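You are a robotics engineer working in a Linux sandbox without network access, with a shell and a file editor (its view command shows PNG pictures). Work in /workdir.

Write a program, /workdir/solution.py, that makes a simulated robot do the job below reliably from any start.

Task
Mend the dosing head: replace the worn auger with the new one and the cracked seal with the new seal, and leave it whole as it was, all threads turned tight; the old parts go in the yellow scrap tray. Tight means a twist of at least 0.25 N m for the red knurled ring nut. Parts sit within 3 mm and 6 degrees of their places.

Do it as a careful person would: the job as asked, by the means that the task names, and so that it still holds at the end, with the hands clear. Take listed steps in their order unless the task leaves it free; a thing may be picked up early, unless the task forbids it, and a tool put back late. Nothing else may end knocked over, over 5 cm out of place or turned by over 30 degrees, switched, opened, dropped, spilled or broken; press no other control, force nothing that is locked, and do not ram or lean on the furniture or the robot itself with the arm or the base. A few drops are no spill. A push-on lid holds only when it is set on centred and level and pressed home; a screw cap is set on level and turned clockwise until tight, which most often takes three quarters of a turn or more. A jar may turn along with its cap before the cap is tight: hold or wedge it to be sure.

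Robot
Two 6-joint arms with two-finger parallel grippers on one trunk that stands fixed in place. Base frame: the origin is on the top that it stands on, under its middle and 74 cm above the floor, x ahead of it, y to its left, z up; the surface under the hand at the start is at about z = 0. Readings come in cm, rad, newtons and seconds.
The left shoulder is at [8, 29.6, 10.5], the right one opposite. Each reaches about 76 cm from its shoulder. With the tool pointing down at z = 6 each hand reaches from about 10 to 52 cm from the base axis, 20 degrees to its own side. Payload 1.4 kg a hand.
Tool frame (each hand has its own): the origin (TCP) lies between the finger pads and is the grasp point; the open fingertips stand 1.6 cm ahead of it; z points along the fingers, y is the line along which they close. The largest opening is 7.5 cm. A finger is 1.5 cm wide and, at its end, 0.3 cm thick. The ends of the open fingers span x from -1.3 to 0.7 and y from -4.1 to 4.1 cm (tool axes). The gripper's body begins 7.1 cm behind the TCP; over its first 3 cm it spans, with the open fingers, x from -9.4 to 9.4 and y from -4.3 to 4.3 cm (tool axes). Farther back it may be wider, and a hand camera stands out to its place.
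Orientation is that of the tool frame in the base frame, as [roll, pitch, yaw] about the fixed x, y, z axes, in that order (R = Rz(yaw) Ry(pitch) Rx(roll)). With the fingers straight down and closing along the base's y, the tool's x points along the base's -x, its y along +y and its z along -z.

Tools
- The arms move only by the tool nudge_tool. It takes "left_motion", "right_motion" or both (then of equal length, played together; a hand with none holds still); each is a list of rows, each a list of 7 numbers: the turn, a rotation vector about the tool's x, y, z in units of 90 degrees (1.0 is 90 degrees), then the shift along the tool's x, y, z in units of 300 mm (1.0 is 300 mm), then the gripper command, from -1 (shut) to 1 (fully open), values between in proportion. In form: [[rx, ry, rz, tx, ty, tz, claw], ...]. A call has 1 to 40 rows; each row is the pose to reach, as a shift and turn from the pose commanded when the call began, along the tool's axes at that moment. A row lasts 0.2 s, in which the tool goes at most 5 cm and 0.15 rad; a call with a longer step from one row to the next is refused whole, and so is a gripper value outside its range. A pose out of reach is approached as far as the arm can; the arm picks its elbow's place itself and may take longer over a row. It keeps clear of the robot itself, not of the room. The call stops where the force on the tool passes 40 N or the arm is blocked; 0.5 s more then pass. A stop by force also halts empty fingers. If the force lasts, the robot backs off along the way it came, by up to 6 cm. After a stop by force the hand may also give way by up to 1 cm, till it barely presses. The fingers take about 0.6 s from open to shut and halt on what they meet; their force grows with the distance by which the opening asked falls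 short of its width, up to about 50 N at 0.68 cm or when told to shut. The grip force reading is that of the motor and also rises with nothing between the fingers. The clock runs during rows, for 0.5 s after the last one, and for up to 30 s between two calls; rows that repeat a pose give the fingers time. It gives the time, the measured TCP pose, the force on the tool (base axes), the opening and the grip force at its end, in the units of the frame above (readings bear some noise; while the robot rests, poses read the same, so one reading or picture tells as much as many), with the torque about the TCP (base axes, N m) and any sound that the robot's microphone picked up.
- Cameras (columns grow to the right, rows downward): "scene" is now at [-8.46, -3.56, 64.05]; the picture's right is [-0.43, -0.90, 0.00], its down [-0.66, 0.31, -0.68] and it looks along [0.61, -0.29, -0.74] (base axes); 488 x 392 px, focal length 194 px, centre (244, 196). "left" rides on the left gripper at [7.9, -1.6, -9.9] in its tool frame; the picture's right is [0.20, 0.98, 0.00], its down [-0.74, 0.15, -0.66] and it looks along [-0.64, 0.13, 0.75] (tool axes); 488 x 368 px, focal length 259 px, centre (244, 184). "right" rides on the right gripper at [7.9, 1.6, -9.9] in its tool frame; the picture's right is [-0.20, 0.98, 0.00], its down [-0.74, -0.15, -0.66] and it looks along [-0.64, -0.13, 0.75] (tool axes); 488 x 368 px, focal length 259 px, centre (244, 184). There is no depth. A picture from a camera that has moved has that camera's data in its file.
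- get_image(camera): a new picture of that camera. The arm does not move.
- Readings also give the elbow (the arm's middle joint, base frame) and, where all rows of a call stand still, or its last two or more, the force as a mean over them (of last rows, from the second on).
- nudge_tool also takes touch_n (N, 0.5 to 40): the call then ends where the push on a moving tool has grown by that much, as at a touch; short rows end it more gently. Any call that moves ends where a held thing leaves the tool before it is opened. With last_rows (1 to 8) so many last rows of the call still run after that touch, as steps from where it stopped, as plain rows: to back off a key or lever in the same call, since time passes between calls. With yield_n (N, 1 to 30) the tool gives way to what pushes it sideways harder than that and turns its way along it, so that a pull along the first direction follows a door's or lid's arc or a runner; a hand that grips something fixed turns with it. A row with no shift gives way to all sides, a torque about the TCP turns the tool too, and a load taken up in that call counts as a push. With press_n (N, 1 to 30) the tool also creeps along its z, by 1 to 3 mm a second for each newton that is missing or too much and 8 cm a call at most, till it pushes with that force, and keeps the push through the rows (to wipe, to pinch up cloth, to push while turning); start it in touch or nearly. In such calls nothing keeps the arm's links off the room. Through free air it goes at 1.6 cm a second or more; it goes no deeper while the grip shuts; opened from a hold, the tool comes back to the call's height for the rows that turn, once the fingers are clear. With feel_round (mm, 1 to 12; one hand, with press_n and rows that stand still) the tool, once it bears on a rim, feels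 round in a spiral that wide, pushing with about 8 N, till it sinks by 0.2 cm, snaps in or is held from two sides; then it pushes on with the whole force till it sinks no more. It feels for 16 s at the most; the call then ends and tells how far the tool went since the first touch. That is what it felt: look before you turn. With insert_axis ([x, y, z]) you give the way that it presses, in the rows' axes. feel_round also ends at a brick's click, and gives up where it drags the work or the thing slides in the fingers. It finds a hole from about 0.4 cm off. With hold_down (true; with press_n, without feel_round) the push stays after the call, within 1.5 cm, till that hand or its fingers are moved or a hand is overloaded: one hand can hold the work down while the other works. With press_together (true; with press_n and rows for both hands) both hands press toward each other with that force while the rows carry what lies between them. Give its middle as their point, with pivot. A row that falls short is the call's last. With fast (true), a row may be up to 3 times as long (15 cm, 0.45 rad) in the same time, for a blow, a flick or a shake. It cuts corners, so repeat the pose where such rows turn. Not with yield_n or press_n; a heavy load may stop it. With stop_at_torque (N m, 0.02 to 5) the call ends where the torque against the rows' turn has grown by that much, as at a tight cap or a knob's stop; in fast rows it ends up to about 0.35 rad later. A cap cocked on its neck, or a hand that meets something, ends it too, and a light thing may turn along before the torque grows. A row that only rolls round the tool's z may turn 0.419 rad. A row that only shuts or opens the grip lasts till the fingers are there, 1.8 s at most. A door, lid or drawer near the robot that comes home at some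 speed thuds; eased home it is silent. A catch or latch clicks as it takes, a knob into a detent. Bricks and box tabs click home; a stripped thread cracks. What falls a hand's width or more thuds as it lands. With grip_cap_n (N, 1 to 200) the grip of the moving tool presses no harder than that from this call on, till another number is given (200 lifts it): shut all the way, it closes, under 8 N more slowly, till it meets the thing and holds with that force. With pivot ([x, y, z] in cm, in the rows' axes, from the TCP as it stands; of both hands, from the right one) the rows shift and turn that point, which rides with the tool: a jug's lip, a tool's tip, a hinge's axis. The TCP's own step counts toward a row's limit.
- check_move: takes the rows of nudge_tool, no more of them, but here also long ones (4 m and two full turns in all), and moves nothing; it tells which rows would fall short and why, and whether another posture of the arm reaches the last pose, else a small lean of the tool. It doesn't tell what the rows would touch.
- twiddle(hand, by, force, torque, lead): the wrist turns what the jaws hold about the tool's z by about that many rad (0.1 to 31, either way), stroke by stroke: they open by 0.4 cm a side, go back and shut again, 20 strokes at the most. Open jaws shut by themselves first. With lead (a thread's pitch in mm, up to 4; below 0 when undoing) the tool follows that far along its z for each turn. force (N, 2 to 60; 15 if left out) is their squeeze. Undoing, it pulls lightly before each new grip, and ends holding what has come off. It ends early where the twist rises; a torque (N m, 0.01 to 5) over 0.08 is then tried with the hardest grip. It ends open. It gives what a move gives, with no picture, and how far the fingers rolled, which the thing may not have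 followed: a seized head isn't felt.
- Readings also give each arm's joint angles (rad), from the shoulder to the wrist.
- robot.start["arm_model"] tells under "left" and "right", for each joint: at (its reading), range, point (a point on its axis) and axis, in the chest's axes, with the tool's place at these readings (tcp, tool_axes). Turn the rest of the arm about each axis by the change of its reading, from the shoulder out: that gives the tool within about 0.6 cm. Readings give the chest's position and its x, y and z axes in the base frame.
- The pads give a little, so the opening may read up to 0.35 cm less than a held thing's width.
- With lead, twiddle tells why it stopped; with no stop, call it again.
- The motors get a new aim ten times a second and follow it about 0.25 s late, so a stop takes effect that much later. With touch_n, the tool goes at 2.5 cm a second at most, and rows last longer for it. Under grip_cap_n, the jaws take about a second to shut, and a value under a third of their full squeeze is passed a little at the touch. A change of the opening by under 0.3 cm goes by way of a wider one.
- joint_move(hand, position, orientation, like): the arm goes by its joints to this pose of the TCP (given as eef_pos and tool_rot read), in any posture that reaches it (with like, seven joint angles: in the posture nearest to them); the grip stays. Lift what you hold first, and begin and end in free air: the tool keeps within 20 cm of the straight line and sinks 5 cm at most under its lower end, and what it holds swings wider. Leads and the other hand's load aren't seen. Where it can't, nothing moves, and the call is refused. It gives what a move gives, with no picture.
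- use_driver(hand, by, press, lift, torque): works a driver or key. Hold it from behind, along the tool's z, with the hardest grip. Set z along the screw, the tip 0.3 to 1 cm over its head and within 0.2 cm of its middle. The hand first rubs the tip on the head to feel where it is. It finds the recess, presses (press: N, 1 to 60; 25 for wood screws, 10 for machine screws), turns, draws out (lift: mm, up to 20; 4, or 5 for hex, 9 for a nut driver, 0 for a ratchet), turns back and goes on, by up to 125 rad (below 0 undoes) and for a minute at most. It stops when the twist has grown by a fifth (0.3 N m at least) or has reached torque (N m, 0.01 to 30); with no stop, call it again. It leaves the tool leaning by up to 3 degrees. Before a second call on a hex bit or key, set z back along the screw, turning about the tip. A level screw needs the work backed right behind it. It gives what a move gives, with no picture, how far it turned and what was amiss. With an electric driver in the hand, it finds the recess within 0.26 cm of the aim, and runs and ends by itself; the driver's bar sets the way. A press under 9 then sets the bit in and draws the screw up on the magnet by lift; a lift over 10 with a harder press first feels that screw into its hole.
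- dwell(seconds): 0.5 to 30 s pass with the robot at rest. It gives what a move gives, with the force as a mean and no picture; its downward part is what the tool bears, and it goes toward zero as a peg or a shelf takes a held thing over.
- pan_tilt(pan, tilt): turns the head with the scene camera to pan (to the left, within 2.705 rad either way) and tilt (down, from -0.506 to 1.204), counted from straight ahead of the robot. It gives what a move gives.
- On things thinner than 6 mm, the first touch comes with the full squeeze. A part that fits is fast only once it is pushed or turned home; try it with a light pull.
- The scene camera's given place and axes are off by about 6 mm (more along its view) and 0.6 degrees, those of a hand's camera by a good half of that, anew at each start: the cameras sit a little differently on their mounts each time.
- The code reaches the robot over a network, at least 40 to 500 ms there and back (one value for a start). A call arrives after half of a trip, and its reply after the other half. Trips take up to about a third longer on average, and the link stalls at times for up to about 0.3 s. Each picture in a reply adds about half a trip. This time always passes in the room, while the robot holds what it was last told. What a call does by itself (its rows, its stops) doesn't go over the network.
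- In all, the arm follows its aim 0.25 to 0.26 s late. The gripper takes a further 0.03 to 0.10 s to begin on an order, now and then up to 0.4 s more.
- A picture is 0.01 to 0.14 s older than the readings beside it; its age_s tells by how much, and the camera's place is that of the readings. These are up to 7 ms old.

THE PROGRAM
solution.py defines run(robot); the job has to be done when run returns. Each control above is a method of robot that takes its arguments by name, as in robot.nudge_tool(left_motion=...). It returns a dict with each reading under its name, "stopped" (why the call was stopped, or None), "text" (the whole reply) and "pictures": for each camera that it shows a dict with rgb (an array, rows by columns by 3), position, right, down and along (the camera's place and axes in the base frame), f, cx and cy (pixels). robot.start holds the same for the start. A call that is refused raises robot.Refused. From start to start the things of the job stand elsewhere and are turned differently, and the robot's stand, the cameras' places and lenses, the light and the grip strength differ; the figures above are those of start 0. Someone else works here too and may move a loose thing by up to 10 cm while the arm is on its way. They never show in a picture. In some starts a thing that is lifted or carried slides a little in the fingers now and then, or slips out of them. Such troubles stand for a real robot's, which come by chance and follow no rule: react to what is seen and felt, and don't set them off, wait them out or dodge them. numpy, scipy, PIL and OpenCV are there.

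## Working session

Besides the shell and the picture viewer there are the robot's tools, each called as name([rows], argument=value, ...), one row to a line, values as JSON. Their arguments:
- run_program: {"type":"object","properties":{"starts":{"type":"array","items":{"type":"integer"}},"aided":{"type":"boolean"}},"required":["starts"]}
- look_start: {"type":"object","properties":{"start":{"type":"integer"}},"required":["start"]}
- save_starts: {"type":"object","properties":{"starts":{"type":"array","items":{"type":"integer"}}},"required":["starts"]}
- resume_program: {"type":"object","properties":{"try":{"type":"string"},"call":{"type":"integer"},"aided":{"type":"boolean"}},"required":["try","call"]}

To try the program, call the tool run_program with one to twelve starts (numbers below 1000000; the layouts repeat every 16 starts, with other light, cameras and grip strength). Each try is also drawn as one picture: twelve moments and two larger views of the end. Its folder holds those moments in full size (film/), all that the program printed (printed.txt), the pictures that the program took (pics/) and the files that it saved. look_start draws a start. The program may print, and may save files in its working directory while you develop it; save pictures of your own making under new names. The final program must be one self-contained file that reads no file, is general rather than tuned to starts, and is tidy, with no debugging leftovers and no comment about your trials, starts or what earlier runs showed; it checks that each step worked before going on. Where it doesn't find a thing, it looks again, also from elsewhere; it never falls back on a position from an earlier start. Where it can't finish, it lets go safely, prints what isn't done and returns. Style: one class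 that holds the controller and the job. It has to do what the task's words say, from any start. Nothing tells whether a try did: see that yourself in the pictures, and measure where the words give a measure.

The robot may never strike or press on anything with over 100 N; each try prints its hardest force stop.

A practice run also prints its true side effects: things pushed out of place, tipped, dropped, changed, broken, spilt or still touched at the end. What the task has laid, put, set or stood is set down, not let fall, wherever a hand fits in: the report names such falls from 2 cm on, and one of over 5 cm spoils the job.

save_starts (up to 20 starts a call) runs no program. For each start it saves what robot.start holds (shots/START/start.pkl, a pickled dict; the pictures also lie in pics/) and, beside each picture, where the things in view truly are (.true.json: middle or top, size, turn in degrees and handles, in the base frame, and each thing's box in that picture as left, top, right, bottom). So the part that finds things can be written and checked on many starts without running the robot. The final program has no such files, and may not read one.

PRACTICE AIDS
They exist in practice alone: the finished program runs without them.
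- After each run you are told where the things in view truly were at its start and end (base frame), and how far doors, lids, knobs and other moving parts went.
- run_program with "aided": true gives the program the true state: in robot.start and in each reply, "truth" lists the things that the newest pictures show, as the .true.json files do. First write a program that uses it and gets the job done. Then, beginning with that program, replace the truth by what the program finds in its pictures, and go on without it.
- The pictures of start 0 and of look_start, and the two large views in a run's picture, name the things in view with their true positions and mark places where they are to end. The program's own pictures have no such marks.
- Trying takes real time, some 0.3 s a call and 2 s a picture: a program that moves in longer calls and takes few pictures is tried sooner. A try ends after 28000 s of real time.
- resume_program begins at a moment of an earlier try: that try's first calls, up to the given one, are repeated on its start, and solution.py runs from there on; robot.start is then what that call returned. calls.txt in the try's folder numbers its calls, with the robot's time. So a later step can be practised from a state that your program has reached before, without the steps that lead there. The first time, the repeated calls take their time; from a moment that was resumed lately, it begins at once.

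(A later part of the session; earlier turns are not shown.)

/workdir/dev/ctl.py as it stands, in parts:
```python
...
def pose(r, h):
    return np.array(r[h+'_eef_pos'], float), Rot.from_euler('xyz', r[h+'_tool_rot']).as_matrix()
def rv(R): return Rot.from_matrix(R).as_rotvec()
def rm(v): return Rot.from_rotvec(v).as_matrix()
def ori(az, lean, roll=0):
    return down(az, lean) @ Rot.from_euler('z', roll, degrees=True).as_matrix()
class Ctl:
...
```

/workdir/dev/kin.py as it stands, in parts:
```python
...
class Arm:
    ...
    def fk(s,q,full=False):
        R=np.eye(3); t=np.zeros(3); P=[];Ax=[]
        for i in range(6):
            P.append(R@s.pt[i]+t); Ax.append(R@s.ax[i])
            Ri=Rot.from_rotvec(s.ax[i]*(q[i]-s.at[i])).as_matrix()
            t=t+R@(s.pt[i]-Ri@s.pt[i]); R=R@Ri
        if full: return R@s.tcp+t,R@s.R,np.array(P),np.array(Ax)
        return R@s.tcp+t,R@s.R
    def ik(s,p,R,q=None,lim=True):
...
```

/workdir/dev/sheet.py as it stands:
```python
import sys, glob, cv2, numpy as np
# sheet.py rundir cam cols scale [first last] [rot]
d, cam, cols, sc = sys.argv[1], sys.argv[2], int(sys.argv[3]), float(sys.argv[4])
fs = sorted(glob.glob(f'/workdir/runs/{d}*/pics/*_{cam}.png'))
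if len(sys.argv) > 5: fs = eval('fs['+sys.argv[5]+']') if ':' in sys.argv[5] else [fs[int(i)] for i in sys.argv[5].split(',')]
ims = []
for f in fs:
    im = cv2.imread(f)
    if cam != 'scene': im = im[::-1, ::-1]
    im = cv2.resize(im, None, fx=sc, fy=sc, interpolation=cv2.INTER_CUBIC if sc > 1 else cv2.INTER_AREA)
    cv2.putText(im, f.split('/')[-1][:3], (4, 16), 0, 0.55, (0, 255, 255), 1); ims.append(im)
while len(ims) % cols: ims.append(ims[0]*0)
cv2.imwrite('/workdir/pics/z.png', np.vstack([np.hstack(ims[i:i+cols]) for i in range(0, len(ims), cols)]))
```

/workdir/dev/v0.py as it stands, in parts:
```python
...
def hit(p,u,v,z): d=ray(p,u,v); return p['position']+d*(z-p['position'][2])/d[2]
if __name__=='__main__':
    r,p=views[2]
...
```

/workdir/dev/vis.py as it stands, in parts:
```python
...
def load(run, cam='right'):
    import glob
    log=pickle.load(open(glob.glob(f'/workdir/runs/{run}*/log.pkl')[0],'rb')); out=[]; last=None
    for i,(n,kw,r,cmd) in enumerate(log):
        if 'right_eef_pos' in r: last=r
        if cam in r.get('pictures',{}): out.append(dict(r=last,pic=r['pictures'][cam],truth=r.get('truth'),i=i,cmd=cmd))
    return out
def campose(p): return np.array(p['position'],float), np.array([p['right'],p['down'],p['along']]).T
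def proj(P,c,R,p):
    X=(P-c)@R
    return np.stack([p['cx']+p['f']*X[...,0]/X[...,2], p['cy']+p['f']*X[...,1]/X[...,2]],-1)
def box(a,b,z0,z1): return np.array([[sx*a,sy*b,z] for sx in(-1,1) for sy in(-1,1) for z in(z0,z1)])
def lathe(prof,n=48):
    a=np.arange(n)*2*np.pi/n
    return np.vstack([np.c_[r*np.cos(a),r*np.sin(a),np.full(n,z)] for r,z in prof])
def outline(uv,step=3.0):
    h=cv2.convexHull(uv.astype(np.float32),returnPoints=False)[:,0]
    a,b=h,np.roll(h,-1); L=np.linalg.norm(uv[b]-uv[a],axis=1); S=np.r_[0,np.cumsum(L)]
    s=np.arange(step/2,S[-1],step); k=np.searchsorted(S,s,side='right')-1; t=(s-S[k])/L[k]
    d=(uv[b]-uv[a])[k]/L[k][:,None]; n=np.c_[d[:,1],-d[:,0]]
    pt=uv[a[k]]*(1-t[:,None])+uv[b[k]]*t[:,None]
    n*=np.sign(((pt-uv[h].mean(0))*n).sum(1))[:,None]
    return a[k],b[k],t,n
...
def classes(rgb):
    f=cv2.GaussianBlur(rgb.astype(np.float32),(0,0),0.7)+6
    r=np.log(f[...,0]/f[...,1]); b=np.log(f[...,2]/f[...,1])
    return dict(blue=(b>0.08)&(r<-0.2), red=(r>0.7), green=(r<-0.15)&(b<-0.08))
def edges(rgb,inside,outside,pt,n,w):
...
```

```bash
cd /workdir; ls runs; paste <(cut -d']' -f1 runs/008*/printed.txt) <(cut -d']' -f1 runs/009*/printed.txt| cut -d'[' -f2) <(cut -d']' -f2 runs/008*/printed.txt)
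```

```text
002_start7
003_start7
004_start7
005_start7
006_start7
007_start7
008_start3
008_start7
2.6 -100.0 [ 10.  22. -36.  46.  24.   8.		 [2.5, 0.0, 1.8
4.3 0.0 [ -9. -11. -32.  -0. -16. -17.		 [0.5, -1.2, 1.1
5.2 0.0 [ -7.  -9. -34.   6. -10.  -9.		 [-0.1, -1.4, 1.3
8.1 0.0 [ -7.  -8. -34.   7.  -9.  -9.		 [0.4, -0.7, 0.6
9.1 -8.0 [ -1.  -1. -24.  13.  -2.  -3.		 [0.9, 0.0, -0.3
10.0 -16.0 [  4.   7. -16.  20.   5.   6.		 [0.1, 0.4, 0.1
11.0 -24.0 [11. 14. -8. 25. 12.  8.		 [1.1, 0.2, -1.0
11.9 -32.0 [ 6. 18.  3. 19. 13. 11.		 [0.5, -0.3, 0.1
12.9 -40.0 [ 8. 21.  9. 16. 15. 11.		 [0.9, -0.4, 0.4
13.8 -48.0 [10. 23. 15. 21. 15.  9.		 [0.9, 0.2, -1.7
14.7 -56.0 [10. 21. 16. 19. 17. 11.		 [-0.4, 0.6, -1.7
15.6 -64.0 [ 7. 19. 20. 20. 16.  6.		 [0.0, 0.4, -1.2
16.6 -72.0 [ 9. 16. 21. 20. 16. 11.		 [-0.6, 1.1, -1.1
17.5 -80.0 [ 8. 16. 19. 21. 12.  8.		 [-0.4, 0.6, -1.5
18.4 -72.0 [-0.  5. 10. 13.  2. -3.		 [-1.2, 0.7, -0.8
19.4 -64.0 [ -5.  -3.   3.   4.  -5. -10.		 [-0.3, 0.4, -0.1
20.3 -56.0 [-11. -10.  -6.  -3. -12. -12.		 [-0.6, -1.1, 0.3
21.2 -48.0 [-10. -17. -10. -10. -11. -11.		 [0.0, -0.7, 1.5
22.1 -40.0 [-12. -18. -12. -15. -15. -16.		 [0.0, -1.0, 1.1
23.1 -32.0 [-10. -17. -14. -14. -15. -13.		 [0.6, -0.2, 0.9
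24.0 -24.0 [ -7. -14. -16. -12. -10.  -8.		 [-0.4, -0.2, 0.6
24.9 -16.0 [ -5. -18. -15. -11. -11. -12.		 [0.0, -0.9, 0.4
25.9 -8.0 [ -7. -14. -18.  -9. -14. -10.		 [-1.1, -0.6, -0.1
26.8 0.0 [ -5. -17. -13. -14. -14. -13.		 [0.0, -0.9, 0.7
27.7 2.0 [ -5. -13. -13. -14. -11.  -8.		 [-1.1, -0.8, 1.8
28.6 4.0 [ -6. -15. -13. -16. -11.  -7.		 [0.0, -1.4, 1.2
29.6 6.0 [ -8. -11. -12. -14. -13. -12.		 [0.1, 0.1, -0.3
30.5 8.0 [ -7. -13. -13. -12. -12. -12.		 [1.1, -0.1, 0.8
32.0 -100.0 [11. 18. 14. 28. 24. 17.		 [-0.4, -0.3, -2.0
33.9 -100.0 [10. 19. 10. 24. 11. 11.		 [0.8, 1.1, -1.0
39.9 0.0 [ -7. -15. -15. -14. -10. -13.		 [-0.4, -0.3, 1.4
45.9 -100.0 [ 5. 19. 16. 24. 15.  8.		 [-1.4, 0.5, -0.5
46.8 -80.0 [-10.  -0.  -4.   5.  -6. -11.		 [0.2, -1.0, 0.1
51.7 0.0 [ 5. -3. -3. 10.  2.  5.		 [0.6, 0.2, 1.2
53.1 80.0 [ -2. -15.  -7. -20. -19. -14.		 [0.3, -0.8, 0.4
57.6 0.0 [-2.  8. -7.  5.  1. -5.		 [0.0, 0.0, -0.1
58.9 -80.0 [11. 14. 20. 22. 24. 17.		 [-0.6, 0.1, -0.8
65.2 0.0 [-1.  3. -1.  4.  1. -1.		 [0.1, 0.6, -0.9
66.6 80.0 [-13. -23.  -2. -13. -17. -22.		 [-0.6, -0.4, 1.1
72.4 0.0 [-0. -0.  1.  4.  2. -0.		 [1.1, -0.2, -0.1
2.9 -100.0 [  6.  14. -15.  28.  22.  11.		 [2.2, -0.3, 3.1
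4.6 0.0 [ -8. -13. -16. -17. -18. -21.		 [1.1, -0.5, -1.8
5.6 0.0 [ -4. -11. -16. -11. -13. -11.		 [-0.8, -1.0, 1.2
8.6 0.0 [ -3. -10. -16. -10. -13. -10.		 [0.9, 0.0, 0.8
9.6 -8.0 [ 3. -3. -7. -2. -5. -2.		 [0.1, -0.5, -0.2
10.8 -16.0 [ 7.  5. -0.  7.  1.  6.		 [-0.1, 0.1, 0.2
11.9 -24.0 [10. 12.  9. 13. 10. 12.		 [1.2, 0.1, -0.6
12.9 -32.0 [ 5. 19. 17. 18. 12. 11.		 [-0.6, 0.9, -0.8
14.0 -40.0 [ 6. 24. 16. 19. 14. 11.		 [0.0, 1.1, -1.5
15.0 -48.0 [ 6. 17. 23. 16. 15. 11.		 [-0.5, 0.6, -1.9
16.1 -56.0 [10. 14. 26. 14. 17. 15.		 [-0.5, 0.6, -1.7
17.1 -64.0 [ 7. 22. 19. 17. 18. 16.		 [-0.3, 1.0, -1.8
18.3 -72.0 [ 6. 23. 14. 20. 12. 11.		 [-0.8, 1.1, -0.9
19.3 -80.0 [ 6. 20. 21. 15. 13. 14.		 [0.3, 0.3, -1.7
20.4 -72.0 [-0. 12. 11.  6.  4.  4.		 [0.2, 0.1, -0.8
21.4 -64.0 [-5.  5.  2. -0. -2. -1.		 [1.0, -0.4, -0.2
22.5 -56.0 [ -7.  -3.  -5.  -8. -11. -10.		 [-0.3, -0.3, -0.8
23.5 -48.0 [-10. -10. -13. -16. -17. -15.		 [1.4, 0.0, 1.3
24.6 -40.0 [ -6. -17. -14. -16. -14. -14.		 [0.5, -0.6, 1.0
25.7 -32.0 [ -5. -18. -13. -18. -13. -15.		 [-0.2, -0.9, 1.0
26.7 -24.0 [ -7. -14. -18. -13. -14. -17.		 [-0.1, -0.5, 1.0
27.8 -16.0 [ -7. -15. -14. -15. -15. -15.		 [0.1, 0.5, 1.2
28.8 -8.0 [-11. -15. -14. -16. -17. -13.		 [-0.2, -0.6, 1.0
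29.8 0.0 [ -7. -14. -17. -12. -12. -13.		 [-0.2, -0.3, 0.8
31.0 2.0 [ -5. -16. -10. -11. -12. -12.		 [-1.4, -0.4, 1.5
32.0 4.0 [ -4. -10. -11.  -8. -11.  -9.		 [-0.2, -0.8, 1.1
33.1 6.0 [ -6. -13. -11. -11. -13. -11.		 [0.9, -0.5, 0.5
34.1 8.0 [ -2. -14. -13. -12. -10.  -8.		 [0.6, -0.1, 1.6
35.8 -100.0 [ 6. 13. 23. 19. 19. 18.		 [0.8, -0.4, -2.1
37.9 -100.0 [ 6. 13. 20. 12. 11. 12.		 [0.6, -0.8, -1.4
44.0 0.0 [ -4. -18. -15. -15. -14. -14.		 [-0.2, -0.1, 0.8
50.2 -100.0 [ 8. 20. 17. 22. 16. 11.		 [0.3, 0.8, -2.1
51.2 -80.0 [-8. -2. -2. -2. -4. -9.		 [-0.6, -0.1, -0.9
56.3 0.0 [ 3. -3.  4.  3.  1. -2.		 [0.6, 1.4, 0.0
57.8 80.0 [ -5. -16. -14. -13. -16. -17.		 [-0.4, 0.5, 0.1
62.5 0.0 [ 2.  2.  2.  1.  3. -3.		 [0.0, 0.3, 0.3
64.0 -80.0 [ 7. 13. 23. 18. 22. 20.		 [0.4, -0.7, -1.4
70.5 0.0 [-0. -3.  1.  3.  4. -1.		 [0.4, -0.4, -0.6
72.0 80.0 [ -9. -14. -14. -14. -18. -23.		 [-0.1, -0.7, 0.3
78.0 0.0 [-1. -7.  8.  3.  1. -2.		 [-0.9, -0.1, 0.4cut: 'runs/009*/printed.txt': No such file or directory
```

```bash
cd /workdir; cat > dev/ctl2.py <<'EOF'
import pickle, time, numpy as np
from kin import *
from ctl import pose, rv, rm, ori
np.set_printoptions(precision=2, suppress=True, linewidth=160)
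PLAY=np.array([6,14,15,14,13,11])*1e-3
class C2:
    def __init__(s, robot, start=None, h='right'):
        s.robot=robot; s.r=robot.start; s.log=[('start',{},s.r,None)]; s.h=h; s.n=0
        st=pickle.load(open(f'/workdir/shots/{start}/start.pkl','rb')) if start is not None else s.r
        s.A=Arm(st,h); s.claw=1.0; s.f=open('dev.txt','w')
        s.dT=np.zeros(3); s.dR=np.eye(3)
        if 'right_eef_pos' not in s.r: s.call('dwell',seconds=0.5)
        s.read(); s.e=np.zeros(6); s.qd=s.q.copy()
    def say(s,*a): print(s.n,*a,file=s.f,flush=True)
    def dump(s): pickle.dump(s.log, open('log.pkl', 'wb'))
    def read(s):
        s.p,s.R=pose(s.r,s.h)
        s.q,_=s.A.ik(s.p,s.R,np.array(s.r[s.h+'_joint angles'])[[0,1,3,4,5,6]],lim=False)
    def call(s,name,**kw):
        r=getattr(s.robot,name)(**kw); s.n+=1
        if 'right_eef_pos' in r: s.r=r; s.read()
        s.log.append((name,kw,r,None)); return r
    def extra(s, r):
        std = ('time_s','left_','right_','chest','head pan', 'right joints allow', 'left joints allow','stop')
        return ' | '.join(l[:250] for l in r['text'].split('\n') if not l.startswith(std))
    def send(s,cmds,claw=None,free=True,**kw):
        if claw is not None: s.claw=claw
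        q0=s.q.copy(); p0,R0=s.A.fk(s.q+s.e); rows=[]
        for q in cmds:
            p,R=s.A.fk(q); rows.append(list(rv(R0.T@R)/(np.pi/2))+list(R0.T@(p-p0)/30)+[s.claw])
        r=s.call('nudge_tool',**{s.h+'_motion':rows},**kw)
        s.e=cmds[-1]-s.q
        if r['stopped'] or 'press_n' in kw: s.e=np.zeros(6); s.qd=s.q.copy()
        elif free: s.e=np.clip(s.e,-1.5*PLAY,1.5*PLAY)
        return r
    def path(s,poses,claw=None,step=3.0,astep=0.1,hold=0,fine=0,**kw):
        pa,Ra=s.p,s.R; q=s.q.copy(); e=s.e.copy(); cmds=[]
        for p,R in poses:
            p=np.array(p,float)-s.dT; R=s.dR.T@R; w=rv(Ra.T@R)
            n=int(max(np.linalg.norm(p-pa)/step,np.linalg.norm(w)/astep,1)+0.999)
            for k in range(1,n+1):
                qn,err=s.A.ik(pa+(p-pa)*k/n,Ra@rm(w*k/n),q)
                if err>0.05: raise RuntimeError(f'unreachable {p} {qn}')
                d=qn-q; e=np.where(np.abs(d)>0.001,PLAY*np.sign(d),e); q=qn; cmds.append(q+e)
            pa,Ra=p,R
        s.qd=q; r=s.send(cmds+[cmds[-1]]*hold,claw,**kw); errs=[s.p-pa]
        for i in range(fine):
            if r['stopped']: break
            d=q-s.q
            if np.linalg.norm(s.p-pa)<0.06 and np.abs(d).max()<0.006: break
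            same=np.sign(d)*s.e>0.5*PLAY
            e=np.where(np.abs(d)<0.001,s.e-d,np.where(same,s.e,0.85*PLAY*np.sign(d)))
            r=s.send([q+e]); errs.append(s.p-pa)
        s.say(pa+s.dT,'err',*errs,np.degrees(rv(s.R@Ra.T)),'F',r[s.h+'_wrist_force'],'gap',r[s.h+'_finger_gap'],r['time_s'],r['stopped'] or '',s.extra(r))
        return r
    def go(s,p,R=None,**kw): return s.path([(p,s.dR@s.A.fk(s.qd)[1] if R is None else R)],**kw)
    def rel(s,d,**kw): return s.go(s.A.fk(s.qd)[0]+s.dT+d,**kw)
    def grip(s,claw,rows=1,**kw):
        r=s.send([s.q+s.e]*rows,claw,**kw); s.say('grip',s.p,r[s.h+'_finger_gap'],r[s.h+'_finger_force'],'F',r[s.h+'_wrist_force'],r['time_s'],r['stopped'] or '',s.extra(r)); return r
    def pic(s,cam=None): return s.call('get_image',camera=cam or s.h)
    def truth(s,*names):
        for t in s.log[-1][2].get('truth',[]):
            if 'centre' in t and any(n in t['name'] for n in names): s.say('   T',t['name'],t['centre'],t['yaw'],t['tilt'])
EOF
tail -2 runs/007_start7/calls.txt
cat > solution.py <<'EOF'
import sys; sys.path.insert(0, '/workdir/dev')
from ctl2 import *
def run(robot):
    c = C2(robot,7)
    try:
        H = np.array([33.6, -20.2, 0]); c.dT=np.array([0.05,-0.3,0.4]); c.dR=rm(np.radians([0.9,-0.8,0.2]))
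        c.go(H+[-1,0,14],ori(19.5,35))
        c.go(H+[0,0,11.8],ori(19.5,45),fine=3); c.pic()
        c.grip(-1); c.pic(); c.truth('worn')
        c.rel([0,0,3],step=0.7,fine=2); c.pic(); c.truth('worn')
        c.go(H+[0,0,16],ori(19.5,45),fine=2); c.pic(); c.truth('worn')
        c.go(H+[3,1,20],ori(19.5,15),fine=2); c.pic(); c.truth('worn')
        c.go(H+[5.5,2,14.5],ori(19.5,0),fine=2); c.pic(); c.truth('worn')
        c.go(H+[0,0,16],ori(19.5,45));
        c.go(H+[0,0,14.3],ori(19.5+35,45),fine=3); c.pic(); c.truth('worn')
        c.rel([0,0,-3],step=0.5,touch_n=5); c.pic(); c.truth('worn')
    finally:
        c.dump()
EOF
```

```text
55 263.7 s nudge_tool
56 264.1 s get_image
```

resume_program(try="007_start7", call=55, aided=true)

```text
start 7: the program crashed; ended at 280 s after 17 calls; force stops 0; side effects: dh auger old is still touched; picture: runs/009_start7/film.png
truly, at the start (base frame, cm): new seal middle [44.6, -15.1, 0.4], turned 55.0 degrees; dosing tube middle [33.6, -20.2, 10.4], turned -45.0 degrees; new auger middle [39.9, -42.6, 1.0], turned 118.0 degrees; red knurled ring nut middle [33.6, -20.2, 6.1], turned -45.0 degrees; yellow scrap tray top [18.7, -4.6, 0.4], turned -45.0 degrees; nail brush middle [38.9, 29.0, 1.7], turned -53.0 degrees; auger holder middle [49.5, -28.3, 1.3], turned -45.0 degrees; torch middle [26.2, 38.9, 2.2], turned -31.0 degrees; leaflet middle [54.9, -2.8, 13.3], turned -44.0 degrees; yellow scrap tray middle [18.7, -4.6, 1.8], turned -45.0 degrees
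truly, at the end (base frame, cm): new seal middle [44.6, -15.1, 0.4], turned 55.0 degrees; brass backing ring middle [33.5, -20.2, 6.4], turned -43.0 degrees; dosing tube middle [25.3, -33.8, 3.6], turned -56.0 degrees; new auger middle [39.9, -42.6, 1.0], turned 118.0 degrees; red knurled ring nut middle [25.3, -33.8, 1.7], turned -144.0 degrees; worn auger middle [33.5, -19.8, 13.9], turned -44.0 degrees; yellow scrap tray top [18.7, -4.6, 0.4], turned -45.0 degrees; nail brush middle [38.9, 29.0, 1.7], turned -53.0 degrees; torch middle [26.2, 38.9, 2.2], turned -31.0 degrees; auger holder middle [49.5, -28.3, 1.3], turned -45.0 degrees; yellow scrap tray middle [18.7, -4.6, 1.8], turned -45.0 degrees; leaflet middle [54.9, -2.8, 13.3], turned -44.0 degrees
Traceback (most recent call last):
  File "solution.py", line 12, in run
    c.go(H+[3,1,20],ori(19.5,15),fine=2); c.pic(); c.truth('worn')
    ~~~~^^^^^^^^^^^^^^^^^^^^^^^^^^^^^^^^
  File "/workdir/dev/ctl2.py", line 56, in go
    def go(s,p,R=None,**kw): return s.path([(p,s.dR@s.A.fk(s.qd)[1] if R is None else R)],**kw)
                                    ~~~~~~^^^^^^^^^^^^^^^^^^^^^^^^^^^^^^^^^^^^^^^^^^^^^^^^^^^^^
  File "/workdir/dev/ctl2.py", line 46, in path
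    s.qd=q; r=s.send(cmds+[cmds[-1]]*hold,claw,**kw); errs=[s.p-pa]
              ~~~~~~^^^^^^^^^^^^^^^^^^^^^^^^^^^^^^^^
  File "/workdir/dev/ctl2.py", line 31, in send
    r=s.call('nudge_tool',**{s.h+'_motion':rows},**kw)
  File "/workdir/dev/ctl2.py", line 20, in call
    r=getattr(s.robot,name)(**kw); s.n+=1
Refused: row 1 steps farther than a row can; nothing moved
```

```bash
cd /workdir; cat runs/009*/dev.txt; python3 dev/sheet.py 009 right 4 0.9 1:9
```

```text
1 [ 32.6 -20.2  14. ] err [ 0.24  0.09 -0.44] [0.21 0.22 0.17] F [1.4, -0.1, 2.8] gap 7.51 264.3  
5 [ 33.6 -20.2  11.8] err [-0.28 -0.21 -0.76] [0.69 0.29 0.56] [0.72 0.14 0.27] [-0.08  0.02 -0.27] [ 0.02  0.37 -0.16] F [0.5, -1.3, -2.3] gap 7.51 268.6  
7 grip [ 33.31 -20.24  11.06] 1.79 55.8 F [0.0, -0.5, -1.0] 270.8  
8    T worn auger [33.5, -20.1, 9.5] -45.0 2
11 [ 33.6 -20.2  14.8] err [-0.37  0.06 -0.63] [-0.23  0.11 -0.13] [-0.12  0.03 -0.06] [0.06 0.51 0.27] F [-0.3, 0.6, -2.1] gap 1.79 275.1  
12    T worn auger [33.6, -19.7, 12.9] -44.0 2
15 [ 33.6 -20.2  16. ] err [0.21 0.05 0.1 ] [-0.23 -0.1  -0.38] [-0.17 -0.08 -0.27] [-0.41  0.95 -0.12] F [-0.3, -0.7, -1.8] gap 1.79 278.8  
16    T worn auger [33.5, -19.8, 13.9] -44.0 1
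```

View /workdir/pics/z.png

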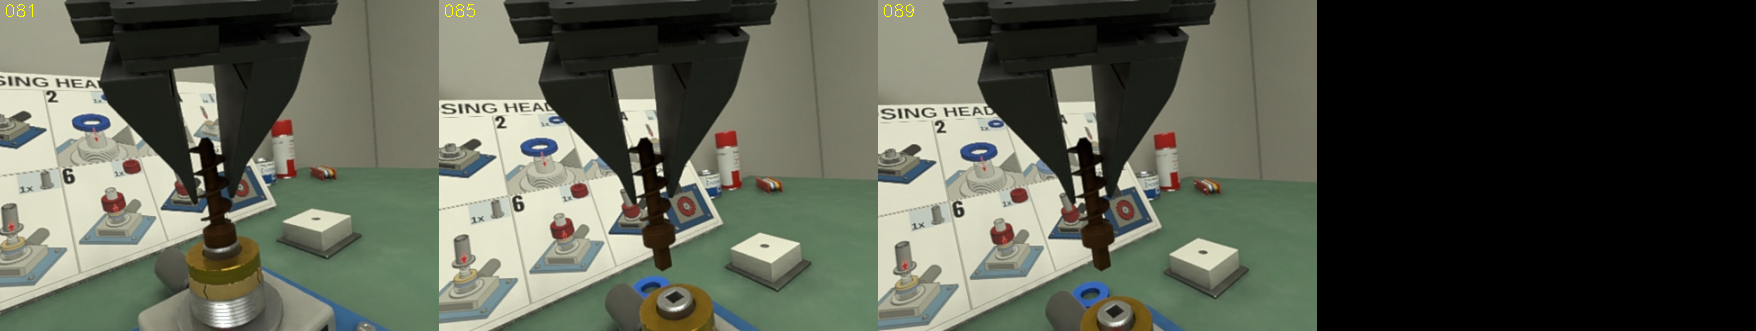

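```bash
cd /workdir; cat > solution.py <<'EOF'
import sys; sys.path.insert(0, '/workdir/dev')
from ctl import *
def run(robot):
    c = Ctl(robot); h='right'; A=c.arm[h]; out=[]
    H=np.array([t['centre'] for t in robot.start['truth'] if t['name']=='dosing tube'][0])*[1,1,0]
    a=np.arctan2(H[1]+30,H[0]-6); e=np.array([np.cos(a),np.sin(a),0]); t=np.array([-e[1],e[0],0]); a=np.degrees(a)
    def mv(*poses):
        r=c.path(h,poses,quiet=True)
        if r['stopped'] or c.extra(r): print(c.n,r['stopped'],c.extra(r)); raise RuntimeError
    def at(dr,dt,z,az,lean,roll=0,pic=True):
        p=H+dr*e+dt*t+[0,0,z]; R=ori(a+az,lean,roll)
        q=c.q(h); pa,Ra=c.cmd[h]
        for k in range(1,11):
            q,err=A.ik(pa+(p-pa)*k/10,Ra@rm(rv(Ra.T@R)*k/10),q)
            if err>0.05 or (np.minimum(q-A.rng[:,0],A.rng[:,1]-q)<0.045).any() and k==10: print('skip',dr,dt,z,az,lean,roll); return
        s=np.array([1,1,-1,1,1,1])*np.random.default_rng(c.n).choice([-1,1],6)
        for sg in (1,-1):
            mv(*([(p,R)] if sg>0 else []),A.fk(q-sg*0.04*s),A.fk(q+sg*0.0*s))
            pm,Rm=pose(c.r,h); qm,_=A.ik(pm,Rm,c.q(h),lim=False); out.append((c.n,q,qm,sg*s))
        if pic: c.pic(h)
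    try:
        if H[0]>38: mv(([24,-36,14],ori(-10,5)))
        else: mv(([32,-30,14],ori(0,5)))
        at(-8,-4,16,0,5); at(-8,0,16.5,45,3); at(-6,2,16.5,80,3); at(-8,0,16.5,0,5); at(-8,0,16.5,-45,3); at(-6,-3,16.5,-85,3)
        at(-7,0,15,0,15); at(-7,0,10,0,10); at(-7,0,10,0,30); at(-5,0,12,0,45);  at(-5,-2,13,30,40); at(-5,2,13,-30,40)
        at(-5,0,19,0,30); at(0,0,21,0,20); at(-2,-8,15,45,20); at(3,-10,12,60,10); at(3,-11,9,75,30); at(8,-11,9,100,10)
        at(2,-14,12,20,5); at(12,-16,8,0,20,pic=False); at(16,-16,8,-20,30,pic=False); at(-2,-18,6,-35,0,pic=False); at(-8,-14,8,-30,0,pic=False)
        for cl in (0.6,0.1,-0.5,-0.95):
            c.grip(h,cl,quiet=True); c.pic(h)
    finally:
        pickle.dump(out,open('out.pkl','wb')); c.dump()
EOF
```

```text
(no output)
```

run_program(starts=[0,2,5,10,13,15], aided=true)

```text
start 0: the program ran to its end; ended at 106 s after 71 calls; force stops 0; side effects: none; picture: runs/010_start0/film.png
truly, at the start (base frame, cm): new seal middle [29.8, -34.7, 0.4], turned -44.0 degrees; dosing tube middle [40.7, -27.2, 10.4], turned -45.0 degrees; new auger middle [60.9, -37.2, 0.9], turned 84.0 degrees; red knurled ring nut middle [40.7, -27.2, 6.1], turned -45.0 degrees; yellow scrap tray top [25.8, -11.7, 0.4], turned -45.0 degrees; nail brush middle [46.0, 21.9, 1.7], turned -53.0 degrees; torch middle [33.2, 31.8, 2.2], turned -31.0 degrees; yellow scrap tray middle [25.8, -11.7, 1.8], turned -45.0 degrees; auger holder middle [52.8, -35.2, 1.3], turned -27.0 degrees
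truly, at the end (base frame, cm): new seal middle [29.8, -34.7, 0.4], turned -44.0 degrees; dosing tube middle [40.7, -27.2, 10.4], turned -45.0 degrees; new auger middle [60.9, -37.2, 0.9], turned 84.0 degrees; red knurled ring nut middle [40.7, -27.2, 6.1], turned -45.0 degrees; yellow scrap tray top [25.8, -11.7, 0.4], turned -45.0 degrees; nail brush middle [46.0, 21.9, 1.7], turned -53.0 degrees; torch middle [33.2, 31.8, 2.2], turned -31.0 degrees; auger holder middle [52.8, -35.2, 1.3], turned -27.0 degrees; yellow scrap tray middle [25.8, -11.7, 1.8], turned -45.0 degrees; leaflet middle [63.6, -16.9, 13.3], turned -52.0 degrees
skip 8 -11 9 100 10 0

start 2: the program ran to its end; ended at 99 s after 74 calls; force stops 0; side effects: none; picture: runs/010_start2/film.png
truly, at the start (base frame, cm): new seal middle [34.7, -40.7, 0.4], turned 63.0 degrees; dosing tube middle [33.6, -20.2, 10.4], turned -45.0 degrees; new auger middle [30.3, -31.7, 1.0], turned -52.0 degrees; red knurled ring nut middle [33.6, -20.2, 6.1], turned -45.0 degrees; yellow scrap tray top [18.7, -4.6, 0.4], turned -45.0 degrees; nail brush middle [38.9, 29.0, 1.7], turned -53.0 degrees; auger holder middle [49.5, -28.3, 1.3], turned -45.0 degrees; torch middle [26.2, 38.9, 2.2], turned -31.0 degrees; leaflet middle [58.4, -8.5, 13.3], turned -29.0 degrees; yellow scrap tray middle [18.7, -4.6, 1.8], turned -45.0 degrees
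truly, at the end (base frame, cm): new seal middle [34.7, -40.7, 0.4], turned 63.0 degrees; dosing tube middle [33.6, -20.2, 10.4], turned -45.0 degrees; new auger middle [30.3, -31.7, 1.0], turned -52.0 degrees; red knurled ring nut middle [33.6, -20.2, 6.1], turned -45.0 degrees; yellow scrap tray top [18.7, -4.6, 0.4], turned -45.0 degrees; nail brush middle [38.9, 29.0, 1.7], turned -53.0 degrees; auger holder middle [49.5, -28.3, 1.3], turned -45.0 degrees; torch middle [26.2, 38.9, 2.2], turned -31.0 degrees; yellow scrap tray middle [18.7, -4.6, 1.8], turned -45.0 degrees; leaflet middle [58.4, -8.5, 13.3], turned -29.0 degrees

start 5: the program ran to its end; ended at 90 s after 74 calls; force stops 0; side effects: none; picture: runs/010_start5/film.png
truly, at the start (base frame, cm): new seal middle [42.3, -16.1, 0.4], turned 66.0 degrees; dosing tube middle [33.6, -20.2, 10.4], turned -45.0 degrees; new auger middle [53.9, -36.9, 1.0], turned 121.0 degrees; red knurled ring nut middle [33.6, -20.2, 6.1], turned -45.0 degrees; yellow scrap tray top [18.7, -4.6, 0.4], turned -45.0 degrees; nail brush middle [38.9, 29.0, 1.7], turned -53.0 degrees; auger holder middle [49.8, -28.9, 1.3], turned -8.0 degrees; torch middle [26.2, 38.9, 2.2], turned -31.0 degrees; leaflet middle [56.3, -3.2, 13.3], turned -53.0 degrees; yellow scrap tray middle [18.7, -4.6, 1.8], turned -45.0 degrees
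truly, at the end (base frame, cm): new seal middle [42.3, -16.1, 0.4], turned 66.0 degrees; dosing tube middle [33.6, -20.2, 10.4], turned -45.0 degrees; new auger middle [53.9, -36.9, 1.0], turned 121.0 degrees; red knurled ring nut middle [33.6, -20.2, 6.1], turned -45.0 degrees; yellow scrap tray top [18.7, -4.6, 0.4], turned -45.0 degrees; nail brush middle [38.9, 29.0, 1.7], turned -53.0 degrees; auger holder middle [49.8, -28.9, 1.3], turned -8.0 degrees; torch middle [26.2, 38.9, 2.2], turned -31.0 degrees; leaflet middle [56.3, -3.2, 13.3], turned -53.0 degrees; yellow scrap tray middle [18.7, -4.6, 1.8], turned -45.0 degrees

start 10: the program ran to its end; ended at 114 s after 74 calls; force stops 0; side effects: none; picture: runs/010_start10/film.png
truly, at the start (base frame, cm): new seal middle [49.5, -18.1, 0.4], turned 31.0 degrees; dosing tube middle [33.6, -20.2, 10.4], turned -45.0 degrees; new auger middle [53.5, -38.2, 1.0], turned -53.0 degrees; red knurled ring nut middle [33.6, -20.2, 6.1], turned -45.0 degrees; worn auger middle [33.6, -20.2, 9.5], turned -45.0 degrees; yellow scrap tray top [18.7, -4.6, 0.4], turned -45.0 degrees; nail brush middle [38.9, 29.0, 1.7], turned -53.0 degrees; auger holder middle [49.7, -35.5, 1.3], turned -53.0 degrees; torch middle [26.2, 38.9, 2.2], turned -31.0 degrees; leaflet middle [59.5, -3.2, 13.3], turned -37.0 degrees; yellow scrap tray middle [18.7, -4.6, 1.8], turned -45.0 degrees
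truly, at the end (base frame, cm): new seal middle [49.5, -18.1, 0.4], turned 31.0 degrees; dosing tube middle [33.6, -20.2, 10.4], turned -45.0 degrees; red knurled ring nut middle [33.6, -20.2, 6.1], turned -45.0 degrees; yellow scrap tray top [18.7, -4.6, 0.4], turned -45.0 degrees; nail brush middle [38.9, 29.0, 1.7], turned -53.0 degrees; auger holder middle [49.7, -35.5, 1.3], turned -53.0 degrees; torch middle [26.2, 38.9, 2.2], turned -31.0 degrees; leaflet middle [59.5, -3.2, 13.3], turned -37.0 degrees; yellow scrap tray middle [18.7, -4.6, 1.8], turned -45.0 degrees

start 13: the program ran to its end; ended at 95 s after 74 calls; force stops 0; side effects: none; picture: runs/010_start13/film.png
truly, at the start (base frame, cm): new seal middle [32.2, -37.9, 0.4], turned 27.0 degrees; dosing tube middle [33.6, -20.2, 10.4], turned -45.0 degrees; new auger middle [44.8, -37.2, 1.0], turned 135.0 degrees; red knurled ring nut middle [33.6, -20.2, 6.1], turned -45.0 degrees; yellow scrap tray top [18.7, -4.6, 0.4], turned -45.0 degrees; nail brush middle [38.9, 29.0, 1.7], turned -53.0 degrees; auger holder middle [49.5, -28.3, 1.3], turned -45.0 degrees; torch middle [26.2, 38.9, 2.2], turned -31.0 degrees; leaflet middle [55.1, -5.7, 13.3], turned -30.0 degrees; yellow scrap tray middle [18.7, -4.6, 1.8], turned -45.0 degrees
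truly, at the end (base frame, cm): new seal middle [32.2, -37.9, 0.4], turned 27.0 degrees; dosing tube middle [33.6, -20.2, 10.4], turned -45.0 degrees; new auger middle [44.8, -37.2, 1.0], turned 135.0 degrees; red knurled ring nut middle [33.6, -20.2, 6.1], turned -45.0 degrees; yellow scrap tray top [18.7, -4.6, 0.4], turned -45.0 degrees; nail brush middle [38.9, 29.0, 1.7], turned -53.0 degrees; auger holder middle [49.5, -28.3, 1.3], turned -45.0 degrees; torch middle [26.2, 38.9, 2.2], turned -31.0 degrees; leaflet middle [55.1, -5.7, 13.3], turned -30.0 degrees; yellow scrap tray middle [18.7, -4.6, 1.8], turned -45.0 degrees

start 15: the program ran to its end; ended at 105 s after 74 calls; force stops 0; side effects: none; picture: runs/010_start15/film.png
truly, at the start (base frame, cm): new seal middle [54.3, -40.6, 0.4], turned 24.0 degrees; dosing tube middle [33.6, -20.2, 10.4], turned -45.0 degrees; new auger middle [40.2, -33.7, 1.0], turned -174.0 degrees; red knurled ring nut middle [33.6, -20.2, 6.1], turned -45.0 degrees; yellow scrap tray top [18.7, -4.6, 0.4], turned -45.0 degrees; nail brush middle [38.9, 29.0, 1.7], turned -53.0 degrees; auger holder middle [49.5, -28.3, 1.3], turned -45.0 degrees; torch middle [26.2, 38.9, 2.2], turned -31.0 degrees; leaflet middle [59.9, -8.7, 13.3], turned -50.0 degrees; yellow scrap tray middle [18.7, -4.6, 1.8], turned -45.0 degrees
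truly, at the end (base frame, cm): new seal middle [54.3, -40.6, 0.4], turned 24.0 degrees; dosing tube middle [33.6, -20.2, 10.4], turned -45.0 degrees; new auger middle [40.2, -33.7, 1.0], turned -174.0 degrees; red knurled ring nut middle [33.6, -20.2, 6.1], turned -45.0 degrees; yellow scrap tray top [18.7, -4.6, 0.4], turned -45.0 degrees; nail brush middle [38.9, 29.0, 1.7], turned -53.0 degrees; auger holder middle [49.5, -28.3, 1.3], turned -45.0 degrees; torch middle [26.2, 38.9, 2.2], turned -31.0 degrees; yellow scrap tray middle [18.7, -4.6, 1.8], turned -45.0 degrees; leaflet middle [59.9, -8.7, 13.3], turned -50.0 degrees
```

```bash
cd /workdir/dev; cat > f1.py <<'EOF'
from ctl import *
for s in (0,2,10):
    out=pickle.load(open(f'../runs/010_start{s}/out.pkl','rb'))
    print('start',s)
    for a,b in list(zip(out[::2],out[1::2]))[::(1 if s==2 else 3)]:
        ea,eb=a[1]-a[2],b[1]-b[2]
        print(a[1],np.round((ea-eb)/2*a[3]*1000).astype(int),np.round((ea+eb)/2*1000).astype(int))
W=[]
for s in (0,2,5,10,13,15):
    out=pickle.load(open(f'../runs/010_start{s}/out.pkl','rb'))
    w=np.array([np.r_[((a[1]-a[2])-(b[1]-b[2]))/2*a[3],((a[1]-a[2])+(b[1]-b[2]))/2] for a,b in zip(out[::2],out[1::2])])*1000
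    print(s,w.mean(0).round(0),w.std(0).round(0))
EOF
python3 f1.py
```

```text
start 0
[-0.05  0.09  1.58  1.38  1.56 -0.13] [ 8 17 17 13  6  8] [ 3  6 -9  9  3 -1]
[0.08 0.08 1.57 1.4  1.57 0.  ] [ 7 12 10  7  9 13] [ 1  2 -1 -3  3  7]
[ 0.08 -0.05  1.76  1.17  1.57  0.  ] [ 7 16 16 14 11 15] [ 2 -6  5 -5 -1 -1]
[ 0.08 -0.44  2.34  0.45  1.57  0.  ] [ 9 12 18 11 12 11] [ 8 -6  3 -4  3  6]
[ 0.08 -0.19  1.78  1.03  1.57  0.  ] [ 8 17 18 14 11 12] [ -1   0 -12  15  -4  -7]
[-0.14  0.47  1.24  1.38  1.4  -1.27] [ 6 16  9  6 10 13] [ -7  17 -23  12   0  -8]
[-0.26  0.78  0.92  1.11  1.46 -0.32] [ 5 14 10  7 11 10] [ -5  15 -13   7  -4  -5]
[-0.41  0.3   1.66  1.18  1.57  0.04] [11 13  5  2  9  3] [  8 -11   3 -10   0   5]
start 2
[ 0.18 -0.12  1.78  1.39  1.56 -0.16] [11 14  9 12  7 12] [ 0  3 -6 10  3 -4]
[ 0.44 -0.12  1.77  1.45  1.54 -0.68] [10 13  8 11  8  8] [-5  2 -5  8 -2 -4]
[ 0.57 -0.1   1.75  1.47  1.52 -1.17] [ 9 14 12  8  7  6] [  0   2 -10   7  -2  -3]
[ 0.34 -0.13  1.77  1.41  1.57 -0.  ] [10 13 14 10 11 14] [ 1  1 -1 -2  6  8]
[ 0.24 -0.12  1.77  1.45  1.6   0.68] [ 8 13  9 11  7 11] [-4  1 -6  7 -1  3]
[ 0.07 -0.1   1.75  1.47  1.62  1.21] [10 14 14  7  8  5] [-2  2 -6  1  3  6]
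[ 0.34 -0.26  1.93  1.2   1.57 -0.  ] [10 15 18 14 11 11] [-1 -1 -2  1 -1 -1]
[ 0.34 -0.18  2.07  1.08  1.57 -0.  ] [ 5 15 16 17 11 14] [-2 -1 -6  2  1 -1]
[ 0.34 -0.52  2.35  0.79  1.57 -0.  ] [ 8 12 13 16 10 11] [ 2  2 -5 -3  1  1]
[ 0.34 -0.69  2.45  0.59  1.57 -0.  ] [10 10 14 13 14 13] [-3  0 -4 -2 -2  1]
[ 0.04 -0.47  2.24  0.86  1.08 -0.7 ] [ 7 12  7  2  2  3] [-3 -2 -1  7 -5 -5]
[ 0.65 -0.47  2.24  0.86  2.06  0.7 ] [ 6 12  5 13  2  4] [-1 -3 -3 11  7  6]
[ 0.34 -0.39  1.92  1.09  1.57 -0.  ] [ 9 12 14 13 14 14] [  3   1 -11  14  -3  -4]
[ 0.34 -0.02  1.5   1.31  1.57 -0.  ] [ 6 19 14 17 12 14] [ 0 -1 -7  4  0  1]
[ 0.01 -0.02  1.73  1.27  1.26 -1.1 ] [ 7 16 13  5  5 14] [ 0  1  2  3 -2 -5]
[ 0.08  0.25  1.54  1.3   1.4  -1.3 ] [10 17  8  3 11 11] [-1  4 -1  3  3 -3]
[-0.12  0.33  1.59  1.34  1.06 -1.8 ] [ 7  7  8  8 11 12] [ 1 -4 -6  8 -9 -2]
[ 0.09  0.45  1.38  1.38  1.41 -2.  ] [ 8 21 11 14 11 15] [ 0  5 -7  6  0 -1]
[-0.02  0.34  1.44  1.3   1.51 -0.71] [10  3  9  8  5  3] [-1  1 -5  2 -2  2]
[-0.04  0.53  1.33  0.96  1.44 -0.36] [10  3 13  3  7  5] [ -3  -1 -12   1  -4   3]
[0.   0.5  1.41 0.7  1.58 0.01] [ 7  7 13  9 12  2] [  3 -14   7 -12   5   5]
[-0.25  0.4   1.6   1.14  1.57  0.02] [ 8  2 12 11  7  9] [ 0  0 -8 10 -2 -1]
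[-0.23  0.12  1.88  1.14  1.57 -0.05] [ 9 10  9  5  9 11] [-3  1 -6  1 -2 -4]
start 10
[ 0.18 -0.12  1.78  1.39  1.56 -0.16] [11 13 10 12  6 16] [-3 -2 -3  8  1 -8]
[ 0.34 -0.13  1.77  1.41  1.57  0.  ] [ 9 15 15 10 10 13] [-4  3 -4 -2  2  2]
[ 0.34 -0.26  1.94  1.2   1.57  0.  ] [ 3 13 20 11 13 18] [-7 -2 -2 -1 -6 -8]
[ 0.34 -0.69  2.45  0.59  1.57  0.  ] [15 11 18  6 14 14] [-12  -1  -1  -4  -8  -7]
[ 0.34 -0.39  1.92  1.09  1.57  0.  ] [11 15 16 15 12 15] [ -1   3 -19  17  -8 -10]
[ 0.08  0.25  1.54  1.3   1.4  -1.3 ] [11 16  7  1 11 13] [ 0  3  4 -2  5 -7]
[-0.02  0.34  1.44  1.3   1.51 -0.71] [12  2  8  7  6  4] [-4  3 -5 -2 -1  0]
[-0.25  0.4   1.6   1.14  1.57  0.02] [10  6 18 14  6  8] [ 3 -4  5  0 -3  3]
0 [ 7. 12. 12. 10.  9. 10.  0. -1. -3.  3. -1. -1.] [2. 5. 4. 5. 3. 4. 4. 7. 7. 7. 3. 5.]
2 [ 9. 12. 11. 10.  9. 10. -1. -0. -5.  4. -0. -0.] [2. 5. 3. 4. 3. 4. 2. 4. 4. 6. 4. 4.]
5 [ 9. 11. 11. 10.  8.  9. -0. -2. -2.  0. -0. -0.] [1. 5. 4. 3. 3. 4. 2. 4. 3. 4. 4. 4.]
10 [10. 12. 13. 10.  8.  9. -2.  0. -5.  2. -2. -2.] [3. 4. 4. 5. 4. 5. 4. 4. 6. 7. 4. 5.]
13 [ 7. 11. 11. 10.  9.  9. -0. -1. -3.  2. -0. -0.] [2. 5. 4. 5. 3. 4. 3. 5. 4. 6. 4. 5.]
15 [ 9. 11. 11. 11.  9. 10. -1. -1. -4.  2. -1. -2.] [2. 5. 3. 4. 3. 4. 2. 4. 4. 4. 4. 4.]
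```

```bash
cd /workdir/dev; cat > v2.py <<'EOF'
from vis import *
import sys
RH=rm([0,0,-np.pi/4])
def fitview(pic,H,d0):
    parts=[(box(7.49,5.95,0,0.79)@RH.T+H,'blue','green'),(lathe([(2.8,7.3),(2.8,7.8)])+H,'red',None)]
    cl=classes(pic['rgb']); c0,R0=campose(pic); d=d0.copy()
    for w in [24,16,9,5,3,3]:
        c,R=c0+d[:3],rm(d[3:])@R0; X=[];N=[];E=[]
        for P,ci,co in parts:
            if ((P-c)@R)[:,2].min()<1: continue
            uv=proj(P,c,R,pic); a,b,t,n=outline(uv); x=P[a]*(1-t[:,None])+P[b]*t[:,None]
            out=cl[co] if co else ~cl[ci]&(pic['rgb'].max(2)>60)
            e,ok=edges(pic['rgb'],cl[ci],out,proj(x,c,R,pic),n,w)
            if co is None: ok&=x[:,2]>7.75
            X.append(x[ok]);N.append(n[ok]);E.append(e[ok])
        X,N,E=map(np.vstack,(X,N,E))
        f=lambda d: np.r_[((proj(X,c0+d[:3],rm(d[3:])@R0,pic)-E)*N).sum(1),(d-d0)[:3]*0.5,(d-d0)[3:]*10]
        s=least_squares(f,d,loss='cauchy',f_scale=max(0.5,w/6),max_nfev=15); d=s.x
    return d,len(X),np.median(np.abs(s.fun)),s.jac.T@s.jac
if __name__=='__main__':
  res={}
  for st in (0,2,5,10,13,15):
    V=load(f'010_start{st}'); H=np.array([40.7,-27.2,0] if st==0 else [33.6,-20.2,0]); d=np.zeros(6); out=[]
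    for v in V[1:19]:
        dd,n,m,I=fitview(v['pic'],H,d)
        if n>90 and m<0.3: d=dd
        out.append((v['r'],campose(v['pic']),dd,n,m,I))
    res[st]=out
    print(st); 
    for o in out[::3]: print('  ',o[2][:3],np.degrees(o[2][3:]),o[3],round(o[4],2))
  pickle.dump(res,open('v2.pkl','wb'))
EOF
time python3 v2.py
```

```text
0
   [-0.54  0.26 -0.16] [ 0.07 -1.42 -1.64] 40 0.16
   [0.27 0.37 0.2 ] [-0.19  0.44 -1.11] 42 0.14
   [-0.04  0.33  0.26] [ 0.32  0.26 -1.  ] 47 0.11
   [ 0.52 -0.03  0.73] [0.71 2.38 0.13] 35 0.23
   [0.35 0.49 0.16] [ 0.18  0.6  -1.75] 28 0.07
   [0.03 0.09 0.04] [ 0.96  0.67 -1.15] 60 0.12
2
   [-0.56 -0.03  0.17] [ 0.15  0.64 -2.94] 129 0.16
   [-0.45  0.43  0.37] [-0.94  0.72 -2.64] 123 0.16
   [-0.58  0.25  0.38] [-0.15  1.11 -2.41] 131 0.16
   [-0.52  0.4  -0.01] [ 0.46  1.85 -2.22] 87 0.11
   [-0.21  0.67  0.49] [-0.23  2.19 -3.43] 75 0.06
   [-0.29 -0.47  0.5 ] [-0.59  1.95 -2.22] 131 0.14
5
   [ 0.52 -0.12  0.8 ] [-1.12  1.76  1.45] 24 0.11
   [ 0.44 -0.01  0.83] [-1.54  1.63  1.54] 29 0.09
   [ 0.2  -0.1   0.75] [-1.8   1.44  1.62] 37 0.12
   [ 0.42 -0.21  1.13] [-2.83  3.74  0.91] 41 0.21
   [ 0.16 -0.11  0.63] [-2.21  1.6   0.55] 31 0.08
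   [ 0.43 -0.4   0.64] [-0.27  1.03  1.13] 44 0.18
10
   [-0.63 -1.07  0.21] [1.03 0.04 3.17] 128 0.24
   [-0.64 -0.77  0.35] [0.35 0.27 3.43] 124 0.16
   [-0.58 -0.67  0.36] [-0.41  0.36  3.59] 136 0.18
   [-0.65 -0.66 -0.15] [-2.19 -0.31  2.98] 86 0.07
   [-0.36 -0.6   0.32] [-1.52  0.58  2.99] 80 0.13
   [ 0.91 -0.72  0.44] [0.07 0.73 3.6 ] 135 0.18
13
   [-0.55 -1.59  0.63] [ 0.24 -0.2   5.24] 90 0.25
   [ 0.51 -0.15  1.65] [-2.99  2.44  5.33] 79 0.2
   [-0.45 -1.21  0.86] [-1.66  0.11  5.4 ] 100 0.17
   [-0.63 -1.09  0.19] [-4.28 -0.53  3.95] 63 0.15
   [-0.26 -0.89  0.8 ] [-3.58  0.35  4.24] 67 0.1
   [ 0.87 -1.16  0.74] [ 0.78 -0.2   4.87] 76 0.21
15
   [-0.19 -0.63  0.42] [-0.45 -0.32  1.1 ] 132 0.2
   [ 0.03 -0.18  0.63] [-1.35  0.04  1.32] 126 0.16
   [-0.19 -0.32  0.61] [-1.24 -0.09  1.25] 142 0.16
   [-0.38 -0.33  0.33] [-1.98 -0.17  0.52] 83 0.1
   [ 0.08 -0.08  0.79] [-2.09  0.61  0.25] 69 0.12
   [ 0.85 -0.22  0.81] [-0.85  0.55  1.67] 139 0.18
real	0m15.560s
user	0m15.408s
sys	0m0.277s
```

```bash
cd /workdir/dev; cat > v3.py <<'EOF'
from vis import *
def chroma(rgb):
    f=cv2.GaussianBlur(rgb.astype(np.float32),(0,0),0.7)+6
    return np.log(f[...,0]/f[...,1]), np.log(f[...,2]/f[...,1])
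ims=[]
for st in (0,2,5,10,13,15):
    V=load(f'010_start{st}'); h=np.zeros((300,300)); meds=[]
    for v in V[1:19]:
        r,b=chroma(v['pic']['rgb']); g=(r<-0.1)&(b<0.05)&(r+b<-0.25); meds.append([np.median(r[g]),np.median(b[g]),np.median(v['pic']['rgb'][...,1][g])])
        h+=np.histogram2d((b-meds[-1][1]).ravel(),(r-meds[-1][0]).ravel(),bins=300,range=[[-1.5,1.5],[-1,2]])[0]
    print(st,np.mean(meds,0),np.std(meds,0))
    im=cv2.resize((np.log1p(h)/np.log1p(h).max()*255).astype(np.uint8),None,fx=1.6,fy=1.6); im=cv2.applyColorMap(im,cv2.COLORMAP_JET)
    for k in range(7): cv2.line(im,(k*80,0),(k*80,480),(255,255,255),1); cv2.line(im,(0,k*80),(480,k*80),(255,255,255),1)
    ims.append(np.vstack([im,V[2]['pic']['rgb'][::-1,::-1,::-1][100:,:480]]))
cv2.imwrite('../pics/z.png',np.hstack([ims[0],ims[2],ims[4]]))
EOF
python3 v3.py
```

```text
0 [-0.14 -0.27 94.06] [0.   0.   7.68]
2 [-0.18 -0.25 98.28] [0.01 0.01 7.14]
5 [ -0.14  -0.25 119.44] [0.   0.   8.38]
10 [ -0.18  -0.22 114.33] [0.   0.   5.28]
13 [ -0.16  -0.28 100.5 ] [0.   0.   6.68]
15 [ -0.21  -0.23 128.06] [0.01 0.01 7.4 ]
```

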